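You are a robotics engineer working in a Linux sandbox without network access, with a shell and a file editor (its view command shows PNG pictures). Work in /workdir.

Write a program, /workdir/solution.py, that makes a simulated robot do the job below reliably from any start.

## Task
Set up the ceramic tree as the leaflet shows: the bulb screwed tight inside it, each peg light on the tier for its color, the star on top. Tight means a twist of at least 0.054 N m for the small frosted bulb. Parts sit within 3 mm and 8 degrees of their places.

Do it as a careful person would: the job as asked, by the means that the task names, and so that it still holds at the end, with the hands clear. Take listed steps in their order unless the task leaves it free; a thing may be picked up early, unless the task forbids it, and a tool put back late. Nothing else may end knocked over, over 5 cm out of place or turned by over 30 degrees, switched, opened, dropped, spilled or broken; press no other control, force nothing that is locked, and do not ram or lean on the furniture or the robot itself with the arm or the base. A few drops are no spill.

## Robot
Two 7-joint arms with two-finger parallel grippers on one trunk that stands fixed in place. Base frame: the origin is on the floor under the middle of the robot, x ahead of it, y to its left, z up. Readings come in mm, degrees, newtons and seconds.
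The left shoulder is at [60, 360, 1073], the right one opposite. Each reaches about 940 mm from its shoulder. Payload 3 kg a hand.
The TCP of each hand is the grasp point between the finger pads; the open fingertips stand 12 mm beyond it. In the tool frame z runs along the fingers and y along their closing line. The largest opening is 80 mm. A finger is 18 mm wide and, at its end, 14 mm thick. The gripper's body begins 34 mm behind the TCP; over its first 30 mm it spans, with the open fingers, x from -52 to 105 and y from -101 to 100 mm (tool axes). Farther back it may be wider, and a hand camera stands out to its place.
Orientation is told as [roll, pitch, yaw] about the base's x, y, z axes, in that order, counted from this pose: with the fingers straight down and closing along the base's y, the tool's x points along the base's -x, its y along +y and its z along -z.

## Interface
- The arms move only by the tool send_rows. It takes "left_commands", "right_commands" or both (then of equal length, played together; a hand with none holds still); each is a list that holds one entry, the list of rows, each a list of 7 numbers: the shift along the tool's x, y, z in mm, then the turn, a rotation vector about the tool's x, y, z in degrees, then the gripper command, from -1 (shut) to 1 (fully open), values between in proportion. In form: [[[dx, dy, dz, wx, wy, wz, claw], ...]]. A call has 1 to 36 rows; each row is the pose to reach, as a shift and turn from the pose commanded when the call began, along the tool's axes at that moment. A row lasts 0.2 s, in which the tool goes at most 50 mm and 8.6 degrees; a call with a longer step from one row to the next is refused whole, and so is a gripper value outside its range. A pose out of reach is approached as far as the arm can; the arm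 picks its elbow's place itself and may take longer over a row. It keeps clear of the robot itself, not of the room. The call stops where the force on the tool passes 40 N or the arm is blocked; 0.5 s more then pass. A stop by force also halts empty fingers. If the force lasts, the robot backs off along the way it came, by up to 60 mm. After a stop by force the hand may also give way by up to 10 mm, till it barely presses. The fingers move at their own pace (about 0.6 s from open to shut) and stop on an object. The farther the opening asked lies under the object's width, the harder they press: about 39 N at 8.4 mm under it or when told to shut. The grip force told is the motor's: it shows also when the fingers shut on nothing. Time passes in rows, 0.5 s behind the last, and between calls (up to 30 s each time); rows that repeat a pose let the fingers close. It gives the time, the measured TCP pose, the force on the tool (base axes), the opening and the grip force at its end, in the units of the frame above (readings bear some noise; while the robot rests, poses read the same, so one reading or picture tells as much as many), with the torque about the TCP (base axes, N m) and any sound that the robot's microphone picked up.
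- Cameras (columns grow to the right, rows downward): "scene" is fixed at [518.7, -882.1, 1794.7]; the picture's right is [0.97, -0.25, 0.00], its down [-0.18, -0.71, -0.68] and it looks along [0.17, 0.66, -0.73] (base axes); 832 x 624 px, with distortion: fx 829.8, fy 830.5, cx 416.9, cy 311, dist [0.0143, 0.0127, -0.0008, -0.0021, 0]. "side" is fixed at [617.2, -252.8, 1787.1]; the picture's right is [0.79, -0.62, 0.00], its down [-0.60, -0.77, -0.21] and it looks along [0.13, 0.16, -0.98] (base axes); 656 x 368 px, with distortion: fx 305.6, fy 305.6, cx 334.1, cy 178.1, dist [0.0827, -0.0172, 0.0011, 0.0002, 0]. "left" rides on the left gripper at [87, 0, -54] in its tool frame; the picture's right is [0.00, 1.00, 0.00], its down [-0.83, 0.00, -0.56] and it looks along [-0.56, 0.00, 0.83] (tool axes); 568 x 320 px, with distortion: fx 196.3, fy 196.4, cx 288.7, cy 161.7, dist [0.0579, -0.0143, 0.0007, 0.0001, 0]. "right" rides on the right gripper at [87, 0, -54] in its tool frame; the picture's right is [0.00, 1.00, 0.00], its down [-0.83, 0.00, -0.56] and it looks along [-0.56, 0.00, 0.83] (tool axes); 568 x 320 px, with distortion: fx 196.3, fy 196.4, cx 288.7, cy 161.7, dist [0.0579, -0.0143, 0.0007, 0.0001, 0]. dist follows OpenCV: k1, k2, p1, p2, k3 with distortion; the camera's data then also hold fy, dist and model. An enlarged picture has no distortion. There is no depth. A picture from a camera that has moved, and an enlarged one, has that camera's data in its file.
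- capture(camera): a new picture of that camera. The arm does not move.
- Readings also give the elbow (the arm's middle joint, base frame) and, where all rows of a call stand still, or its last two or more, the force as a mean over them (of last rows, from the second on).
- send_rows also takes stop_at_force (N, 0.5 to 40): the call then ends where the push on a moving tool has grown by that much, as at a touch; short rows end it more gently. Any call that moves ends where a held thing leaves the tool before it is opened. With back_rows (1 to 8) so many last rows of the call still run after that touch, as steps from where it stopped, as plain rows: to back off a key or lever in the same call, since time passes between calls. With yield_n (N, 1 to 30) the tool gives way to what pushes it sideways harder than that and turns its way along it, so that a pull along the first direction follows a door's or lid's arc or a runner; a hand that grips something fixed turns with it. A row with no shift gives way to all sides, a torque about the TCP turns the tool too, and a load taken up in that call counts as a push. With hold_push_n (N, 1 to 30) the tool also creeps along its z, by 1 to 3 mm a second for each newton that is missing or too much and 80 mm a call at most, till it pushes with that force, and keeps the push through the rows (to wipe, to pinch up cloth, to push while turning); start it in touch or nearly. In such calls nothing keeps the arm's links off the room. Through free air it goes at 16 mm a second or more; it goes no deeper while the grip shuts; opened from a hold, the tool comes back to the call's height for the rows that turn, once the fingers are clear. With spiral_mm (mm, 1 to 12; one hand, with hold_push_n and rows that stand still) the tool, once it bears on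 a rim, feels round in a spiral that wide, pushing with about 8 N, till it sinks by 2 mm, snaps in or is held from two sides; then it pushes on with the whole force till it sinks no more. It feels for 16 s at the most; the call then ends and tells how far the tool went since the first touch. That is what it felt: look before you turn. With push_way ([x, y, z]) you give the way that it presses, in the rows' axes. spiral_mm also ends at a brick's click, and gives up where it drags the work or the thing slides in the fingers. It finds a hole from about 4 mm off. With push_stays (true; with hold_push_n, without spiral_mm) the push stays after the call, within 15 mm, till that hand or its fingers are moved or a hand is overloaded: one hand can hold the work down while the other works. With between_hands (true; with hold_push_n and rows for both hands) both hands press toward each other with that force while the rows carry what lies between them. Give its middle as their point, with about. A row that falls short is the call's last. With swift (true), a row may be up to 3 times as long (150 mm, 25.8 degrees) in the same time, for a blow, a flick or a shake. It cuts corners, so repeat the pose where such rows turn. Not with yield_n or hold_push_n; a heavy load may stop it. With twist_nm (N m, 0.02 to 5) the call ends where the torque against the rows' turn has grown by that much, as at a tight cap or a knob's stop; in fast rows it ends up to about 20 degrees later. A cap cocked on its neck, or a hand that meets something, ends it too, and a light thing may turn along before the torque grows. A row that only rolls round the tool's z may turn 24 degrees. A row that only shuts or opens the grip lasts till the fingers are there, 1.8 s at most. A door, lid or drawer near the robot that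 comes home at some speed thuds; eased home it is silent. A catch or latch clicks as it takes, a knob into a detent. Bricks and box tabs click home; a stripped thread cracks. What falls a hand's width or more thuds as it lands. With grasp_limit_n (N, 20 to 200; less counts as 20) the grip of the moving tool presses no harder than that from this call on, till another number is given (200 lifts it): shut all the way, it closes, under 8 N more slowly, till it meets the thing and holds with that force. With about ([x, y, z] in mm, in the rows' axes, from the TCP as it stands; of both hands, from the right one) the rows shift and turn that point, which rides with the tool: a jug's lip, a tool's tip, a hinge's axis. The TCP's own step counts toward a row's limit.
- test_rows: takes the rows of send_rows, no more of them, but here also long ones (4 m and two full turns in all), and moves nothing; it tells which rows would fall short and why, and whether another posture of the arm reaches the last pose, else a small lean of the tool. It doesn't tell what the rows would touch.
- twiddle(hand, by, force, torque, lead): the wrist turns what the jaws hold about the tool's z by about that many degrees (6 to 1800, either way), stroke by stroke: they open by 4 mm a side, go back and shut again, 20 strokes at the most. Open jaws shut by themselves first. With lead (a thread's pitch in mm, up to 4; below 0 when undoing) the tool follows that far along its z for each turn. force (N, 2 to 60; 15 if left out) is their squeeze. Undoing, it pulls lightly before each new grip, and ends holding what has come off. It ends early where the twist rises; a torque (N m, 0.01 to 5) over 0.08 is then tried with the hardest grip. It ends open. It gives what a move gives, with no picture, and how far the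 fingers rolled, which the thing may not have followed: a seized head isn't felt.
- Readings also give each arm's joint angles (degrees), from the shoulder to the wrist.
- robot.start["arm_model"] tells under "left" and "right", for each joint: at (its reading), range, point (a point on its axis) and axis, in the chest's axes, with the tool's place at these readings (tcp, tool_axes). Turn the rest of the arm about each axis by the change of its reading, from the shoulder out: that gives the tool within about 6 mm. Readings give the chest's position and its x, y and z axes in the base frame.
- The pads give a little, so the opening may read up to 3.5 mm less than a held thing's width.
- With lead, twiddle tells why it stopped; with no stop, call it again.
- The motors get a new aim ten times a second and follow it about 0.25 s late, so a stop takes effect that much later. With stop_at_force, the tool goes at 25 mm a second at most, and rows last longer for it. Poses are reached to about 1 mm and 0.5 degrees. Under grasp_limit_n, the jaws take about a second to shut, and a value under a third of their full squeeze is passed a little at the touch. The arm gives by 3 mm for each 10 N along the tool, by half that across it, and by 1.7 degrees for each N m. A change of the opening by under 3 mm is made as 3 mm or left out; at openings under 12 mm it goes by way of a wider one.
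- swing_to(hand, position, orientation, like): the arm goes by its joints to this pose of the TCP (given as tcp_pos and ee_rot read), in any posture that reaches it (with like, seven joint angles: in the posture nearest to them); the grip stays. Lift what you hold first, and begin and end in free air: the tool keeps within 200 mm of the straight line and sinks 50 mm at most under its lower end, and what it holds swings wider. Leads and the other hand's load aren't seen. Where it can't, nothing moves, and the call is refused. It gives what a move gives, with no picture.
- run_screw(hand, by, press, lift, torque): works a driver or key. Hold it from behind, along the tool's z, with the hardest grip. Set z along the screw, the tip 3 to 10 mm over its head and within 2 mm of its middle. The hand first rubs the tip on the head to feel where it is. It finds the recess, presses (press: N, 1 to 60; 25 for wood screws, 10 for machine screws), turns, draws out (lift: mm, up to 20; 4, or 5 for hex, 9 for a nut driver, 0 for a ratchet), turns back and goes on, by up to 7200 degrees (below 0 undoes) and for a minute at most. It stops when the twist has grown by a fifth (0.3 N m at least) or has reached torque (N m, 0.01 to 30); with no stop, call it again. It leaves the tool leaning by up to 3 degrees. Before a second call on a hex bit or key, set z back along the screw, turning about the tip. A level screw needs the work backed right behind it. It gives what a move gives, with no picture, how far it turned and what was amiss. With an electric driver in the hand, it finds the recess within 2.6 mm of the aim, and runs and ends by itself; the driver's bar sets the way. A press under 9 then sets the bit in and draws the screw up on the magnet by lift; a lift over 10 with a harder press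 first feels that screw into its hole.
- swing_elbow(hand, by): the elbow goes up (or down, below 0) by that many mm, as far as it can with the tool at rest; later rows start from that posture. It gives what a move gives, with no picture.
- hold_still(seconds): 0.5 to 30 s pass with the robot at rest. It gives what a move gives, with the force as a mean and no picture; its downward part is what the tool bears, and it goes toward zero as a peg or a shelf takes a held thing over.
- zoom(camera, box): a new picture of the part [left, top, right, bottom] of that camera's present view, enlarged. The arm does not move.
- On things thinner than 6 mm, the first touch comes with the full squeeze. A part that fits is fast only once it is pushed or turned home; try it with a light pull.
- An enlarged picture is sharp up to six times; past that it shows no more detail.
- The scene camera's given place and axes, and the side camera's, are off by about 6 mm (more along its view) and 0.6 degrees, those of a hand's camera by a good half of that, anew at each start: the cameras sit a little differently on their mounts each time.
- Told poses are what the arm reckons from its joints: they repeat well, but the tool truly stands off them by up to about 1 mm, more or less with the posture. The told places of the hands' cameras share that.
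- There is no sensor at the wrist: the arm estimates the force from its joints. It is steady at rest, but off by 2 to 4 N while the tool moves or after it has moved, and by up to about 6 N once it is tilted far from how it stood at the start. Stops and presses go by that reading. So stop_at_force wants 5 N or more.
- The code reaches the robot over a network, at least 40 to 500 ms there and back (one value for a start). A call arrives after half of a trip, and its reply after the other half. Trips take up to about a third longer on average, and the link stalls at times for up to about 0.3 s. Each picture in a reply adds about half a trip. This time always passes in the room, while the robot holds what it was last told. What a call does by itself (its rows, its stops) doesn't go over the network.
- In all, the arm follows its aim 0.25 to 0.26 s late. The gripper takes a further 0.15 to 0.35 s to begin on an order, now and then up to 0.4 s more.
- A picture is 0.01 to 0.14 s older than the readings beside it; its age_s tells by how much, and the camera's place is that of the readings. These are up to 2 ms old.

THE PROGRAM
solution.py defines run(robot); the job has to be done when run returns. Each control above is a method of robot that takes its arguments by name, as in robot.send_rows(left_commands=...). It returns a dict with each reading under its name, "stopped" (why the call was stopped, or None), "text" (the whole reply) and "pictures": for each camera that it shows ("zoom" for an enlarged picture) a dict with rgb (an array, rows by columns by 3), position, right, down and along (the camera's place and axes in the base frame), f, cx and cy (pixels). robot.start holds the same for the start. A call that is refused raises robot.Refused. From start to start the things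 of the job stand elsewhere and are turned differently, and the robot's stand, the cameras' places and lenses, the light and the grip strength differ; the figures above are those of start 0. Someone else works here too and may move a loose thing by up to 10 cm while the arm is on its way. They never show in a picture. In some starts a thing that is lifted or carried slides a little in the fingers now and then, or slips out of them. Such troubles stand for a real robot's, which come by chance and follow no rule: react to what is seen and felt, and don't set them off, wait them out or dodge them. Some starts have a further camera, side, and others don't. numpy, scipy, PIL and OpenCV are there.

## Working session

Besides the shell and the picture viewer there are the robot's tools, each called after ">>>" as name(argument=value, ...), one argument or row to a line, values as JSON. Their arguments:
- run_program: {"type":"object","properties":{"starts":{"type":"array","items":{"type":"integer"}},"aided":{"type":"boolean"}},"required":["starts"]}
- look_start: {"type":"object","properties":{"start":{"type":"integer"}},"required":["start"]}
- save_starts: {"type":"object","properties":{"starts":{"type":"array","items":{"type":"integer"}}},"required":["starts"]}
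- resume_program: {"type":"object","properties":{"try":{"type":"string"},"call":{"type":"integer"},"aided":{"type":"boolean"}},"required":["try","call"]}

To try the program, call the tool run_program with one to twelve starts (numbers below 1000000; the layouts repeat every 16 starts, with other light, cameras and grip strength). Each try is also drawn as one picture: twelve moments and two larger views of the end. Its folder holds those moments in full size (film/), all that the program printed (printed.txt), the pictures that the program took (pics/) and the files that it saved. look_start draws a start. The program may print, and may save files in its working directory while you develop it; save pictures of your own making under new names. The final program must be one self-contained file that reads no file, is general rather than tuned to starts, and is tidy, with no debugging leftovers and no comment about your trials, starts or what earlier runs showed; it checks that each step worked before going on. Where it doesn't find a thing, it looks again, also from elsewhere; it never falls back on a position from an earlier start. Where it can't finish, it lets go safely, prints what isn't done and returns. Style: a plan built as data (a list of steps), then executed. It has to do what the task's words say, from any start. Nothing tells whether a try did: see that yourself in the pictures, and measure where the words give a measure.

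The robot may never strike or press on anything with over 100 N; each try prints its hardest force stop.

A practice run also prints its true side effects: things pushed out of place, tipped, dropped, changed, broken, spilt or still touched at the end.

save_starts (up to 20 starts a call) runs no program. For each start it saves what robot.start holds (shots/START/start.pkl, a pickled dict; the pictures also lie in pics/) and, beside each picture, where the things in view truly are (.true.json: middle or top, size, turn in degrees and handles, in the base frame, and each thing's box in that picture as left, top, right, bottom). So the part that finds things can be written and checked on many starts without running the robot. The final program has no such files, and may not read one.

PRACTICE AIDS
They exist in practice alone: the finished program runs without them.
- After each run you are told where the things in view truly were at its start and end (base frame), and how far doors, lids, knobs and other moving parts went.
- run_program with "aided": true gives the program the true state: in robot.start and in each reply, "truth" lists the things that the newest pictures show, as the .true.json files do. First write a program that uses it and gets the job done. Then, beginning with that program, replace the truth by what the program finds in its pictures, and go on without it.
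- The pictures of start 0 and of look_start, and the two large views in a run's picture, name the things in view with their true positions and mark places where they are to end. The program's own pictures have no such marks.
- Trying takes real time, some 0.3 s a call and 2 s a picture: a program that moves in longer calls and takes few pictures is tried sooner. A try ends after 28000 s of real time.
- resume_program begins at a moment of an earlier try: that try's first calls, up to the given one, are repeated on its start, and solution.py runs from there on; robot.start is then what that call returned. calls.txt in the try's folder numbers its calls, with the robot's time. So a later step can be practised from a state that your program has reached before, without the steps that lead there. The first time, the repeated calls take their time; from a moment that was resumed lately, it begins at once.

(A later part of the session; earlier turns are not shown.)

```bash
cd /workdir && sed -n 1,110p runs/039_start5017/dbg.txt | cut -c1-200
```

```text
[   1    4.3]      send_rows l [ 489.3  450.2 1103.2] [0. 0. 0.] w 50.0 F [ 0.3 -1.4 -1. ] Tz -0.05 J [ -2 -21  -9 135  -4  65  -9] E [  25  372 1397]   
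[   2    6.8]      send_rows r [ 490.1 -450.  1103. ] [0. 0. 0.] w 50.0 F [ 0.5 -1.1 -2.4] Tz -0.02 J [ -4 -20  -7 135  -3  65 -10] E [  27 -367 1398]   
[   3    9.3]      send_rows l [ 599.8  330.  1100.2] [0. 0. 0.] w 50.0 F [ 0.  -0.1 -0.3] Tz -0.12 J [  4  -2  -1 117   0  65   3] E [ 129  356 1392]   
[   6   12.6]      send_rows l [ 489.4  450.2 1103.2] [0. 0. 0.] w 50.0 F [-0.2 -1.2 -1.3] Tz -0.02 J [ -2 -20  -9 135  -3  65  -9] E [  25  371 1398]   
[   7   15.2]      send_rows r [ 599.7 -329.5 1100.3] [0. 0. 0.] w 50.0 F [ 0.5 -3.  -1. ] Tz 0.08 J [  2  -2   1 117   0  65   3] E [ 129 -356 1392]   
[  10   18.5]      send_rows r [ 490.2 -450.3 1102.8] [0. 0. 0.] w 50.0 F [-1.1 -1.3 -0.5] Tz -0.04 J [ -5 -20  -7 135  -2  65 -10] E [  27 -367 1398]   
[  11   20.8]      send_rows l [ 599.3  329.8 1099.7] [0. 0. 0.] w 50.0 F [-0.4 -0.4  0.3] Tz -0.1 J [  4  -2  -1 117   0  65   3] E [ 129  356 1392]   
[  13   24.0]      send_rows l [ 599.7  110.1 1100.3] [0. 0. 0.] w 50.0 F [-0.2 -0.7 -0.8] Tz -0.08 J [ 15   7  10 105  -1  68  26] E [ 171  315 1377]   
[  15   26.7]      send_rows l [ 729.7  200.3 1079.6] [-0.2 11.9 -0. ] w 50.0 F [-0.4 -0.8 -0.2] Tz -0.06 J [ 9 36  6 64  0 92 14] E [ 307  313 1282]   
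[  17   30.6]      send_rows l [ 490.   450.  1103.6] [-0.1  0.2 -0. ] w 50.0 F [ 1.5 -1.5  0.9] Tz -0.15 J [ -6 -20  -6 135  -2  65 -10] E [  28  365 1398]   
[  18   33.0]      send_rows r [ 600.1 -329.5 1099.6] [0. 0. 0.] w 50.0 F [-0.7 -1.3 -1. ] Tz 0.0 J [  2  -2   2 117   0  65   3] E [ 129 -356 1392]   
[  20   36.1]      send_rows r [ 599.1 -110.  1099.6] [0. 0. 0.] w 50.0 F [-1.6 -2.3 -0.6] Tz -0.03 J [ 13   7  12 106  -2  68  26] E [ 172 -316 1377]   
[  22   38.9]      send_rows r [ 729.5 -199.8 1079.9] [ 0.2 12.   0.3] w 50.0 F [-0.6 -3.  -0.6] Tz -0.07 J [ 8 36  8 64 -2 92 14] E [ 308 -316 1280]   
[  23   38.9] IDENTIFY False 15 table 750.450249126824 6s
[  23   38.9]       boards [(array([783.9, 163.1]), 173, array([145.4, 110.1])), (array([ 749. , -318.8]), 180, array([109.,  84.]))]
[  23   38.9]       stand [867.  -86.3 791.5] tilt 0 
[  23   38.9]       tree [781.4 162.2 839.4] tilt 0 
[  23   38.9]       star [665.9 131.2 799.7] tilt 0 
[  23   38.9]       bulb [690.2 345.5 761.5] tilt 90 
[  23   38.9]       red [ 758.4 -203.5  756.4] tilt 87 
[  23   38.9]       red [ 623.9 -373.8  769.5] tilt 0 
[  23   38.9]       red [ 610.7 -200.5  769.5] tilt 0 
[  23   38.9]       red [ 725.5 -319.2  780.5] tilt 0 
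[  23   38.9]       yellow [ 775.6 -319.3  780.5] tilt 0 
[  23   38.9]       yellow [ 725.4 -369.   780.5] tilt 0 
[  23   38.9]       yellow [683.3 -53.1 769.5] tilt 0 
[  23   38.9]       yellow [ 644.9 -117.4  769.5] tilt 0 
[  23   38.9]       blue [761.6 -18.9 769.5] tilt 0 
[  23   38.9]       blue [ 775.4 -369.3  780.4] tilt 5 
[  23   38.9]       blue [ 559.  -155.5  769.5] tilt 0 
[  23   38.9] STRESS table 755.0
[  24   48.5]      send_rows r [ 489.6 -450.1 1103.1] [0.  0.3 0.2] w 50.0 F [ 1.3 -0.8 -0.6] Tz -0.1 J [ -8 -20  -4 135  -2  65 -11] E [  28 -361 1398]   
[  25   51.7]      send_rows l [ 700.3  440.  1100.3] [ -0.1   0.1 -49.9] w 50.0 F [-0.6 -1.   0.1] Tz -0.13 J [ -3  16  -5  93   2  71 -58] E [ 227  375 1353]   
[  27   55.9]      send_rows l [ 719.8   59.5 1090. ] [ -0.1 -11.9 -35.2] w 50.0 F [-0.2  0.5 -0.4] Tz 0.01 J [ 20  25   5  85   0  59 -11] E [ 253  283 1325]   
[  29   59.2]      send_rows l [ 539.6  220.2 1099.7] [ 0.2  7.8 -0. ] w 50.0 F [ 0.1 -0.7  0.2] Tz -0.12 J [ 16  -5  -1 119   2  74  15] E [ 113  346 1395]   
[  31   62.3]      send_rows l [ 489.2  449.9 1102.7] [ 0.2  0.1 -0.1] w 50.0 F [ 0.7 -1.9  0.3] Tz 0.0 J [  7 -21 -17 135  -7  65  -6] E [  22  389 1396]   
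[  32   65.4]      send_rows r [ 699.8 -440.2 1100. ] [-0.1  0.1 49.8] w 50.0 F [ 0.  -1.4  0. ] Tz -0.1 J [ -4  16  -3  93   1  71 -57] E [ 226 -377 1354]   
[  34   69.6]      send_rows r [ 719.9  -60.1 1090.7] [ -0.1 -11.8  35.1] w 50.0 F [-0.5 -2.  -1.2] Tz -0.1 J [ 18  25   7  84  -1  59 -10] E [ 254 -285 1325]   
[  36   73.0]      send_rows r [ 539.9 -219.9 1100.1] [-0.1  7.7  0.1] w 50.0 F [ 1.7 -1.6 -1.1] Tz 0.01 J [ 15  -5   1 119   2  74  15] E [ 113 -345 1395]   
[  37   73.0] IDENTIFY False 15 table 755.0 7s
[  37   73.0]       boards [(array([780.9, 162.3]), 173, array([145.4, 110.1])), (array([ 748. , -317.8]), 180, array([109.,  84.]))]
[  37   73.0]       stand [866.6 -86.3 791.2] tilt 0 
[  37   73.0]       tree [781.  162.  839.1] tilt 0 
[  37   73.0]       star [665.4 131.4 800.3] tilt 0 
[  37   73.0]       bulb [689.8 345.1 766. ] tilt 91 
[  37   73.0]       red [ 623.7 -373.9  774. ] tilt 0 
[  37   73.0]       red [ 758.1 -203.7  760.9] tilt 89 
[  37   73.0]       red [ 610.6 -200.6  774. ] tilt 0 
[  37   73.0]       red [ 725.2 -319.1  785. ] tilt 0 
[  37   73.0]       yellow [ 774.8 -319.   785. ] tilt 0 
[  37   73.0]       yellow [683.5 -53.1 774. ] tilt 0 
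[  37   73.0]       yellow [ 725.2 -368.9  785. ] tilt 0 
[  37   73.0]       yellow [ 645.1 -117.4  774. ] tilt 0 
[  37   73.0]       blue [761.6 -18.9 774. ] tilt 0 
[  37   73.0]       blue [ 558.8 -155.6  774. ] tilt 0 
[  37   73.0]       blue [ 775.2 -369.   785. ] tilt 0 
[  38   82.7]      send_rows r [ 489.8 -450.  1102.7] [ 0.1  0.2 -0.2] w 50.0 F [ 0.7 -2.2 -1.2] Tz -0.01 J [  3 -21 -13 135  -5  65  -8] E [  25 -381 1397]   
[  39   86.0]      send_rows l [666.7 358.4 841.4] [  0.  -20.  -29.9] w 50.0 F [ 0.8 -1.5  0.8] Tz 0.05 J [  2  27   0 124  40  15 -65] E [ 276  352 1318]   
[  41   90.9]      send_rows l [703.6 368.6 840.9] [   0.   -19.9 -120. ] w 50.0 F [-0.6 -1.2  0.8] Tz 0.0 J [ -12   40    9   95   12   58 -132] E [ 322  404 1263]   
[  42   90.9]   fit locate bulb [40, 42] q 0.97 moved [-1.2  0.3 -4.3] turn [-0.4 -1.1 -0.9] ERR [-0.6  0.8  0.7] tilt 90.1/90
[  42   90.9]    GAUGE bulb 751.4
[  43   97.1]      send_rows l [ 489.2  450.  1103. ] [-0.1 -0.3  0. ] w 50.0 F [ 0.9  0.  -0.9] Tz -0.21 J [-14 -20   2 136   1  65 -13] E [  29  348 1398]   
[  44  101.3]      send_rows r [ 744.7 -227.4  832.5] [  0.2 -20.   60. ] w 50.0 F [ 1.1 -0.8  1. ] Tz -0.05 J [  5  40   5 101  26  29 -73] E [ 324 -330 1263]   
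[  46  106.1]      send_rows r [ 734.5 -189.7  832.3] [ -0.  -20.2 -29.8] w 50.0 F [ 0.4 -1.7 -2. ] Tz -0.04 J [ 54  50 -41 102  30  27  32] E [ 269 -163 1229]   
[  47  106.1]   fit locate red [45, 47] q 0.72 moved [ 0.2 -0.8 -0.9] turn [ 0.5 -0.1  0.5] ERR [ 0.3 -0.   0.4] tilt 88.3/87
[  47  106.1]    GAUGE red 751.0
[  48  106.1] MOVE right yellow park up [685.3 -59.9 777.7] [  0. -26. 105.] -> [ 706.  -163.5  777.7] [  0. -26. 150.] cost 0.25 skew 0.0 w 11.6
[  49  113.8]      send_rows r [694.9 -93.2 849.7] [  0.  -25.9 104.8] w 23.9 F [ 0.3 -2.4  0. ] Tz -0.2 J [  -1   43   22   95   15   45 -100] E [ 332 -333 1252]   
[  50  113.8]   fit locate yellow [50] q 0.95 moved [-1.6 -1.4 -0.1] turn [0. 0. 0.] ERR [-0.1 -0.5  1.3] tilt 0.0/0
[  51  116.2]      send_rows r [686.5 -71.  800.2] [  0.  -25.9 104.9] w 23.9 F [ 2.1 -1.5  0.8] Tz 0.11 J [   1   48   22   94   15   40 -100] E [ 346 -322 1226]   
[  52  116.2]   fit locate yellow [50, 52] q 0.97 moved [-0.3  0.9 -0.7] turn [0. 0. 0.] ERR [-0.4  0.5  0.7] tilt 0.0/0
[  53  118.7]      send_rows r [683.5 -60.3 776.7] [  0.  -25.9 104.8] w 23.9 F [ 0.1 -1.   0.5] Tz -0.04 J [   3   51   22   93   14   38 -100] E [ 353 -316 1211]   
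[  54  121.1]      send_rows r [683.6 -60.4 776.8] [  0.  -25.9 104.9] w 11.3 F [-0.1 -0.9  0.5] Tz -0.04 J [   3   51   22   93   14   38 -100] E [ 353 -316 1211] {'grasp_limit_n': 20}  
[  54  121.1]    GAUGE yellow 750.7
[  55  123.6]      send_rows r [683.7 -60.4 822.8] [  0.  -25.9 104.9] w 11.3 F [ 0.  -1.6 -1.5] Tz -0.29 J [  3  46  22  95  16  41 -99] E [ 338 -316 1239]   
[  56  126.6]      send_rows r [ 722.1 -172.9  849.8] [  0.2 -25.9 149.9] w 11.3 F [-1.  -2.  -0.7] Tz -0.13 J [  -4   55   23   69   -1   78 -136] E [ 364 -347 1191]   
[  57  129.2]      send_rows r [ 705.8 -163.4  788.3] [ -0.2 -25.8 150.1] w 11.3 F [ 0.5 -1.9 -0.6] Tz -0.01 J [  -3   58   22   74   -2   70 -137] E [ 370 -346 1176]   
[  58  131.5]      send_rows r [ 706.3 -163.2  776.9] [ -0.2 -25.8 150.1] w 11.3 F [ 0.7 -1.5  0.4] Tz 0.02 J [  -3   59   22   73   -2   69 -137] E [ 372 -345 1168]   
[  59  133.3]      send_rows r [ 706.3 -163.1  776.8] [ -0.2 -25.8 150.1] w 23.2 F [ 0.7 -1.5 -0.1] Tz 0.01 J [  -3   59   22   73   -2   69 -137] E [ 372 -345 1168]   
[  60  135.5]      send_rows r [ 727.4 -175.1  826.7] [ -0.2 -25.8 150.1] w 23.2 F [-0.1 -2.3 -0.8] Tz -0.07 J [  -3   58   23   67   -2   76 -137] E [ 370 -346 1174]   
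[  61  135.5]   fit locate yellow [61] q 1.00 moved [ 1.2 -0.1  0.3] turn [0. 0. 0.] ERR [ 0.1 -0.1  1.5] tilt 0.0/0
[  62  144.4]      send_rows r [ 489.9 -450.6 1102.4] [ 0.2 -0.1  0.2] w 23.2 F [-0.8 -1.6 -0.9] Tz -0.04 J [-24 -21  11 135   5  65 -16] E [  34 -331 1397]   
[  63  145.9]      swing_to r [ 489.7 -450.1 1102.6] [ 0.1 -0.1  0.2] w 23.2 F [-0.6 -1.2 -0.8] Tz -0.01 J [ -5 -20  -6 135  -2  65 -10] E [  26 -366 1398] {'hand': 'right', 'position': [489.9, -450.1
[  64  145.9] MOVE left bulb park lying [688.6 345.4 765.1] [  0.    0.  -18.1] -> [599.9 420.  765.1] [  0.   -0.1 -15. ] cost 1.91 skew 0 w 22
[  65  149.8]      send_rows l [688.3 345.8 844.6] [ -0.1  -0.1 -17.8] w 32.0 F [-1.2 -0.3  0.4] Tz 0.05 J [ -6  32   7 110  -6  39 -13] E [ 296  373 1299]   
[  66  149.8]   fit locate bulb [66] q 0.98 moved [0.1 0.2 0. ] turn [ 0.  -0.   0.1] ERR [-0.6  1.1  0.7] tilt 90.1/90
[  67  152.1]      send_rows l [688.2 345.6 789.8] [ -0.1  -0.1 -17.8] w 32.0 F [-0.1 -0.9  0.6] Tz 0.05 J [ -5  38   6 108  -7  34 -12] E [ 320  373 1271]   
[  68  152.1]   fit locate bulb [66, 68] q 0.86 moved [-0.4  0.   0. ] turn [-0. -0.  0.] ERR [-0.9  1.1  0.7] tilt 90.1/90
[  69  157.6]      send_rows l [688.3 345.7 765.5] [ -0.1  -0.1 -17.8] w 32.0 F [-0.2 -1.2  0.5] Tz 0.05 J [ -4  41   6 108  -7  32 -12] E [ 330  373 1256]   
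[  70  160.0]      send_rows l [688.3 345.7 765.4] [ -0.1  -0.1 -18.3] w 21.1 F [-0.4 -1.4  0.5] Tz -0.02 J [ -5  41   6 108  -7  32 -12] E [ 330  373 1256] {'grasp_limit_n': 20}  
[  71  162.5]      send_rows l [688.1 345.3 811.5] [ -0.1  -0.1 -18.3] w 21.1 F [ 0.  -0.2 -0.2] Tz -0.25 J [ -5  36   7 109  -6  36 -13] E [ 310  373 1282]   
[  72  164.8]      send_rows l [599.9 420.5 839.7] [ -0.2   0.  -15.1] w 21.1 F [ 0.7 -0.1 -0.8] Tz -0.08 J [-13  21   6 129  -4  30 -19] E [ 249  394 1337]   
[  73  167.2]      send_rows l [599.5 420.5 777. ] [  0.1  -0.2 -15.2] w 21.1 F [ 0.1 -0.1  0.4] Tz 0.1 J [-11  30   4 127  -6  23 -18] E [ 286  399 1305]   
[  74  169.7]      send_rows l [600.1 420.8 765.4] [  0.1  -0.2 -15.2] w 21.1 F [-0.6 -1.   2. ] Tz 0.04 J [-11  32   4 127  -6  22 -17] E [ 293  400 1298]   
[  75  171.5]      send_rows l [600.1 420.8 765.5] [  0.1  -0.2 -15.2] w 32.0 F [-0.7 -1.1  1.6] Tz 0.03 J [-11  32   4 127  -6  22 -17] E [ 293  400 1298]   
[  76  173.6]      send_rows l [599.7 421.2 820.5] [  0.1  -0.2 -15.2] w 32.0 F [ 0.8 -0.7 -1.7] Tz -0.2 J [-12  24   5 128  -5  28 -18] E [ 260  395 1329]   
[  77  176.8]      send_rows l [586.4 443.9 837.2] [ -0.1 -19.7 -59.8] w 32.0 F [ 1.7 -1.7  0. ] Tz -0.2 J [-51  25  38 134  11  21 -86] E [ 221  479 1331]   
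[  79  181.7]      send_rows l [576.6 406.4 837.3] [ -0.2 -20.2  29.9] w 32.0 F [0.  0.2 0. ] Tz -0.16 J [ 36  23 -33 143  30   1   7] E [ 239  285 1336]   
[  80  181.7]   fit locate bulb [78, 80] q 0.94 moved [ 0.8  0.7 -0.2] turn [0.  0.  0.1] ERR [0.3 0.8 0.5] tilt 90.0/90
[  80  181.7]    GAUGE bulb 750.6
[  81  188.1]      send_rows l [ 490.6  450.  1102.8] [-0.1 -0.2  0.1] w 32.0 F [ 0.9 -1.1 -0.9] Tz -0.1 J [ 48 -34 -52 134 -28  71  11] E [  16  504 1363]   
[  82  190.5]      swing_to l [ 489.8  450.  1103. ] [-0.1  0.  -0.2] w 32.0 F [-0.7 -0.8  0.6] Tz 0.03 J [ -2 -20  -9 135  -3  65  -9] E [  25  372 1398] {'hand': 'left', 'position': [489.9, 449.9, 1
[  83  190.5] MOVE right red park lying [ 758.6 -202.5  764.4] [-0.   0.  78.8] -> [ 760.5 -477.8  764.3] [-0.   1.7 75. ] cost 2.20 skew 0 w 11.6
[  84  194.9]      send_rows r [ 759.  -203.9  843.6] [ 0.2  0.2 78.8] w 23.2 F [-1.  -3.6 -1.9] Tz 0.03 J [  7  46   7  85  -7  50 -63] E [ 340 -315 1235]   
[  84  194.9]       miss [ 0.4 -1.4 -0.8]
[  85  194.9]   fit locate red [85] q 0.88 moved [-0.2  0.   0. ] turn [-0.   0.   0.8] ERR [0.1 0.  0.6] tilt 88.3/87
[  86  197.3]      send_rows r [ 762.1 -202.3  800.6] [-0.4 -0.2 79.3] w 23.2 F [-0.3 -2.  16.4] Tz -0.07 J [  7  50   7  83  -7  46 -63] E [ 352 -314 1211]   
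[  86  197.3]       miss [ 3.7  0.2 11.2]
[  87  197.3]   fit locate red [85, 87] q 0.61 moved [0.4 0.2 0. ] turn [ 0.  -0.   0.1] ERR [0.5 0.2 0.6] tilt 88.3/87
[  87  197.3]   fit locate red [85, 87] q 0.65 moved [ 0.6  1.  -1. ] turn [ 1.5 -0.4 -0. ] ERR [ 0.7  1.  -0.4] tilt 86.8/87
```

```bash
cd /workdir && cat src/c_search.py
```

```text
# ------------------------------------------------------------------------------------------------ searching

LOOKS_LIKE = {"yellow": ("yellow", "star", "bulb"), "brass": ("yellow", "star"), "white": ("stand", "tree"),
              "red": ("red",), "blue": ("blue",)}


class Evidence:
    """What some pictures tell about new parts, given the parts that are known already."""

    def __init__(self, views, known):
        self.views = views
        self.stencils = [(part.kind, view, view.stencil(part.hulls(), 2)) for part in known for view in views]
        self.stencils += [("fingers", view, view.stencil(view.fingers(), 3)) for view in views]

    def covered(self, view, kinds=None):
        layers = [mask for kind, owner, mask in self.stencils if owner is view and (kinds is None or kind in kinds)]
        return np.max(layers, axis=0) if layers else np.zeros(view.size, np.uint8)

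    def support(self, colour, balls):
        """How fully the balls lie in patches of the colour (0 to 1), and in how many pictures that could be told."""
        total, count = np.zeros(balls.shape[:-1]), np.zeros(balls.shape[:-1])
        for view in self.views:
            pixels = view.project(balls[..., :3])
            fill = view.sample(view.thickness(colour), pixels) / view.scale(balls[..., :3]) / balls[..., 3]
            telling = view.sample(self.covered(view, LOOKS_LIKE[colour]), pixels) == 0
            telling &= (view.sample(self.covered(view), pixels) == 0) | (fill > 0.3)
            total += np.where(telling, np.minimum(fill, 1), 0)
            count += telling
        return total, count

    def score(self, shape, poses):
        """How well the shape at each of the poses is borne out (0 to 1)."""
        scores = []
        for colour, cores in shape.cores:
            centres = carry(poses, cores[:, :3])
            balls = np.concatenate([centres, np.broadcast_to(cores[:, 3:], centres.shape[:-1] + (1,))], axis=-1)
            total, count = (values.mean(-1) for values in self.support(colour, balls))
            scores.append(total / (np.maximum(count, min(2, len(self.views))) + 0.15))
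        return np.min(scores, axis=0)

    def seeds(self, shape, heights):
        """Places where the thickest spot of such a shape may be."""
        colour, cores = shape.cores[0]
        radius, places = cores[:, 3].max(), []
        for view in self.views:
            thickness = view.thickness(colour)
            crest = (thickness > 0.93 * ndimage.maximum_filter(thickness, 5)) & (thickness > 1.5)
            rows, columns = np.nonzero(crest & (self.covered(view, LOOKS_LIKE[colour]) == 0))
            _, chosen = np.unique(rows // 3 * 10000 + columns // 3, return_index=True)
            rows, columns = rows[chosen], columns[chosen]
            rays = view.rays(np.c_[columns, rows])
            points = view.eye + rays[:, None] * ((heights - view.eye[2]) / rays[:, 2:])[..., None]
            size = thickness[rows, columns][:, None] / view.scale(points) / radius
            places.append(points[(size > 0.55) & (size < 2.4) & (rays[:, 2:] < 0)])
        places = np.vstack(places)
        total, count = self.support(colour, balls_at(places, radius))
        merit = total / (np.maximum(count, min(2, len(self.views))) + 0.5)
        order = np.argsort(-merit)
        order = order[merit[order] > 0.4]
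        _, chosen = np.unique(np.round(places[order] / 3), axis=0, return_index=True)
        return places[order[np.sort(chosen)]]


def attitudes(kind):
    """The ways a part may stand or lie, each with a small handicap if it is an unusual one."""
    spins = range(0, 180, 15) if kind == "star" else [0]
    options = [(frame(yaw=spin), 0.0) for spin in spins]
    for tilt, handicap in ((30, 0.1), (60, 0.1), (90, 0.03), (105, 0.05)):
        options += [(frame(pitch=tilt, yaw=way) @ frame(yaw=90), handicap) for way in range(0, 360, 15)]
    poses, handicaps = zip(*options)
    return np.array(poses), np.array(handicaps)


def search(kind, count, views, known, table, floors):
    """Up to `count` small parts of this kind in the pictures that rest between two heights over the table."""
    shape, found = SHAPES[kind], []
    turns, handicaps = attitudes(kind)
    turns = turns @ frame(-shape.middle * UP)
    drops = lowest_point(turns, shape.balls) - table
    heights = np.arange(floors[0] - drops.max(), floors[1] - drops.min(), 1.5)
    while len(found) < count:
        evidence = Evidence(views, known + found)
        seeds = evidence.seeds(shape, heights)[:16000 // len(turns)]
        rests = seeds[:, 2:] + drops
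        seed, turn = np.nonzero((rests > floors[0]) & (rests < floors[1]))
        if not len(seed):
            break
        poses = shifted(turns[turn], seeds[seed])
        scores = evidence.score(shape, poses) - handicaps[turn]
        if scores.max() < 0.5:
            break
        order = np.argsort(-scores)
        _, firsts = np.unique(tilt_of(poses[order]).round(), return_index=True)
        options = []
        for k in order[np.sort(firsts)]:
            if scores[k] > scores.max() - 0.2 and all(merit < scores[k] + 0.9 for merit, _ in options):
                part = Part(kind, poses[k])
                part.pose, agreed = fit_resting(views, part, known + found, table, 4, 3.5)
                options.append((scores[k] + agreed, part))
        merit, part = max(options, key=lambda option: option[0])
        if merit < 1:
            break
        found.append(part)
    return found


def search_near(views, part, others, table):
    """A stand-in for the part where close views show it, if it has moved a little; None if they don't show it."""
    if part.kind in BIG_PARTS:
        edges, offsets = edges_of(part, views, others), lattice((18, 2), (18, 2), (0, 1))
        results = [best_shift(views, edges, part.pose @ frame(yaw=turn), offsets, 1.5)
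                   for turn in np.arange(-15, 15, 2.5)]
        return Part(part.kind, max(results, key=lambda result: result[0])[1])
    floor = part.lowest() - table
    known = [other for other in others if other is not part]
    return next(iter(search(part.kind, 1, views, known, table, (-3, floor + 30))), None)


def hole_darkness(views, tree):
    """How dark the places of the tree's holes are against the glaze round them."""
    total = 0.0
    for view, tier in itertools.product(views, TIERS[:3]):
        mouths = carry(tree, tier.mouths())
        outward = unit(mouths - place_of(tree) - tier.hole_height * UP)
        mouths = mouths[np.sum(outward * unit(view.eye - mouths), axis=1) > -0.1]
        light = view.rgb[..., 1]
        inside = view.sample(light, view.project(mouths[:, None] + ring(1, -1, 4))).mean(1)
        around = view.sample(light, view.project(mouths[:, None] + ring(5.3, 0, 10)))
        total += np.nansum(np.clip(1 - inside / (np.sort(around, axis=1)[:, 2] + 0.01), 0, 0.5))
    return total


def search_tree(views, foot_heights, known):
    """The tree, found by its green body and then by its rims; None if the pictures don't show it."""
    eyes = np.mean([view.eye for view in views], axis=0)
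    spots = lattice((500, 10), (700, 10), (0, 1)) + [eyes[0] + 200, eyes[1], np.mean(foot_heights)]
    body = np.vstack([ring(45, 45, 6), ring(30, 90, 5), ring(15, 135, 4), [[0, 0, 175]]])
    seen = np.array([view.sample(cv2.blur(view.mask("green").astype(np.float32), (15, 15)),
                                 view.project(spots[:, None] + body)) for view in views])
    green = np.nansum(seen, axis=(0, 2)) / (np.isfinite(seen).sum((0, 2)) + len(body))
    if green.max() < 0.2:
        return None
    spot = spots[green > 0.9 * green.max()].mean(0)
    views = [views[k] for k in np.argsort(-np.nansum(seen[:, np.argmax(green)], axis=1))[:3]]
    offsets = np.vstack([lattice((24, 3), (24, 3), (0, 1)) + (height - spot[2]) * UP for height in foot_heights])

    def edges(view, pose):
        for colour, points, normals in rim_edges(view, Part("tree", pose), np.zeros(view.size, np.uint8)):
            yield colour, points[::3], normals[::3]

    _, pose = max((best_shift(views, edges, frame(spot, yaw=yaw), offsets, 2.5) for yaw in range(0, 180, 5)),
                  key=lambda result: result[0])
    tree = Part("tree", pose)
    pose, agreed = fit_resting(views, tree, known, foot_heights[0], 4, 3.5)
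    pose = max((pose, pose @ frame(yaw=180)), key=lambda option: hole_darkness(views, option))
    return Part("tree", pose) if agreed > 0.45 else None


def search_stand(views, foot_heights):
    """The stand, found by its ring of red dots; None if the pictures don't show it."""
    cell, size, border = 2.5, np.array([400, 560]), 24
    corner = np.r_[np.mean([view.eye for view in views], axis=0)[:2] + [200, 0] - cell * size / 2, 0]
    specks = [cv2.morphologyEx(view.contrast("red"), cv2.MORPH_TOPHAT, np.ones((9, 9), np.uint8)) for view in views]
    specks = [cv2.GaussianBlur(cv2.dilate(np.clip(image / 0.2 - 0.4, 0, 1), None), (0, 0), 1) for image in specks]
    square = np.float32([[0, 0], [1, 0], [1, 1], [0, 1]]) * 60 + size / 2
    options = []
    for height in foot_heights:
        points = corner + np.c_[square * cell, np.full(4, height + STAND_DOTS[0, 2])]
        plan = sum(cv2.warpPerspective(image, cv2.getPerspectiveTransform(
            np.float32(view.project(points)), np.float32(square)), tuple(size)) for view, image in zip(views, specks))
        plan = np.sqrt(plan.T.clip(max=3))
        for yaw in np.arange(0, 30, 2.5):
            starts = np.round(carry(frame(yaw=yaw), STAND_DOTS)[:, :2] / cell).astype(int) + border
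            score = sum(plan[x:x + size[0] - 2 * border, y:y + size[1] - 2 * border] for x, y in starts)
            best = np.add(np.unravel_index(np.argmax(score), score.shape), border)
            options.append((score.max() / len(STAND_DOTS), frame(corner + [*best * cell, height], yaw=yaw)))
    score, pose = max(options, key=lambda option: option[0])
    stand = Part("stand", pose)
    stand.pose, _ = fit_resting(views, stand, (), pose[2, 3], 3, 2.5)
    return stand if score > 1 else None


class Board:
    """A flat wooden board with a raised block on it."""

    def __init__(self, pose, half, block_shift, block_half):
        self.pose, self.half = pose, half
        self.filling = np.vstack([slab(half, BOARD_LOW), slab(block_half, BOARD_HIGH) + [block_shift, 0, 0, 0]])

    def balls(self):
        return balls_at(carry(self.pose, self.filling[:, :3]), self.filling[:, 3])


def slab(half, top):
    """Balls that fill a slab."""
    def grid(inset, step):
        spans = [np.linspace(inset - side, side - inset, int(2 * side / step) + 2) for side in half]
        return np.array([(x, y, top - inset) for x in spans[0] for y in spans[1]])

    edge = grid(2, 3.0)
    edge = edge[np.any(np.abs(edge[:, :2]) > half - 2.1, axis=1)]
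    return np.vstack([balls_at(edge, 2.6), balls_at(grid(8, 8.0), 8.5)])


class Ground:
    """The table top and the wooden boards on it, from what the pictures show between the parts."""
    CELL = 2.0

    def __init__(self, views, parts, height):
        self.height, self.far_end = height, 0.0
        middles = np.array([part.middle for part in parts])
        self.corner = middles[:, :2].min(0) - 220
        counts = ((middles[:, :2].max(0) + 220 - self.corner) / self.CELL).astype(int)
        self.top = self.outline(self.share(views, parts, "table", counts, 0) > 0.6)
        self.boards = [self.board(pose, half, parts) for pose, half in self.rectangles(views, parts)]

    def share(self, views, parts, colour, counts, rise):
        """For each cell, the share of the pictures with a free view of it that show it in this colour."""
        cells = self.corner + self.CELL * np.stack(np.mgrid[:counts[0], :counts[1]], axis=-1)
        points, evidence = np.dstack([cells, np.full(counts, self.height + rise)]), Evidence(views, parts)
        votes = np.array([view.sample(np.where(evidence.covered(view), np.nan, view.mask(colour)), view.project(points))
                          for view in views])
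        return np.nansum(votes, axis=0) / np.maximum(np.isfinite(votes).sum(0), 1)

    def outline(self, bare):
        """For each cell, how far it lies inside the table's edge."""
        labels, _ = ndimage.label(ndimage.binary_opening(bare, iterations=4))
        largest = labels == np.argmax(np.bincount(labels[labels > 0]))
        top = cv2.fillConvexPoly(np.zeros(bare.shape, np.uint8), cv2.convexHull(cv2.findNonZero(np.uint8(largest))), 1)
        return ndimage.distance_transform_edt(np.pad(top, 1))[1:-1, 1:-1] * self.CELL

    def rectangles(self, views, parts):
        """Yields the pose and the half size of each large patch of wood on the table."""
        wood = self.share(views, parts, "wood", self.top.shape, BOARD_LOW) > 0.7
        labels, count = ndimage.label(ndimage.binary_opening(wood, iterations=2) & (self.top > 3))
        for label in range(1, count + 1):
            cells = self.corner + self.CELL * np.argwhere(labels == label)
            if len(cells) * self.CELL ** 2 > 12000:
                middle, size, turn = cv2.minAreaRect(cells.astype(np.float32))
                yield frame([*middle, 0], yaw=turn + 90 * (size[0] < size[1])), np.sort(size)[::-1] / 2 + 1

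    @staticmethod
    def board(pose, half, parts):
        """The tree's board, with the star's block at one end, or else the pegs' board."""
        stars = [carry(inv(pose), part.middle) for part in parts if part.kind == "star"]
        if stars and np.all(np.abs(stars[0][:2]) < half):
            return Board(pose, half, np.sign(stars[0][0]) * (half[0] - 31), np.array([21, 83]))
        return Board(pose, half, 0, half - 13)

    def update(self, views, parts):
        """Notes how far back the parts show that there is room, and where the boards are if they are seen whole."""
        self.far_end = max(self.far_end, *(part.middle[0] + 85 for part in parts))
        for (pose, half), board in itertools.product(self.rectangles(views, parts), self.boards):
            if np.abs(half - board.half).max() < 5 and norm(place_of(pose) - place_of(board.pose)) < 130:
                turn = wrapped(yaw_of(pose) - yaw_of(board.pose), 180)
                board.pose = frame(place_of(pose), yaw=yaw_of(board.pose) + turn)

    def balls(self):
        return np.vstack([np.zeros((1, 4))] + [board.balls() for board in self.boards]) + [0, 0, self.height, 0]

    def bare(self, point):
        """Whether no board lies under the point."""
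        return norm(self.balls()[:, :2] - point[:2], axis=1).min() > 7

    def inside(self, points):
        """How far the points lie inside the table's edge."""
        cells = (np.atleast_2d(points)[:, :2] - self.corner) / self.CELL
        return ndimage.map_coordinates(self.top, cells.T, order=1)
```

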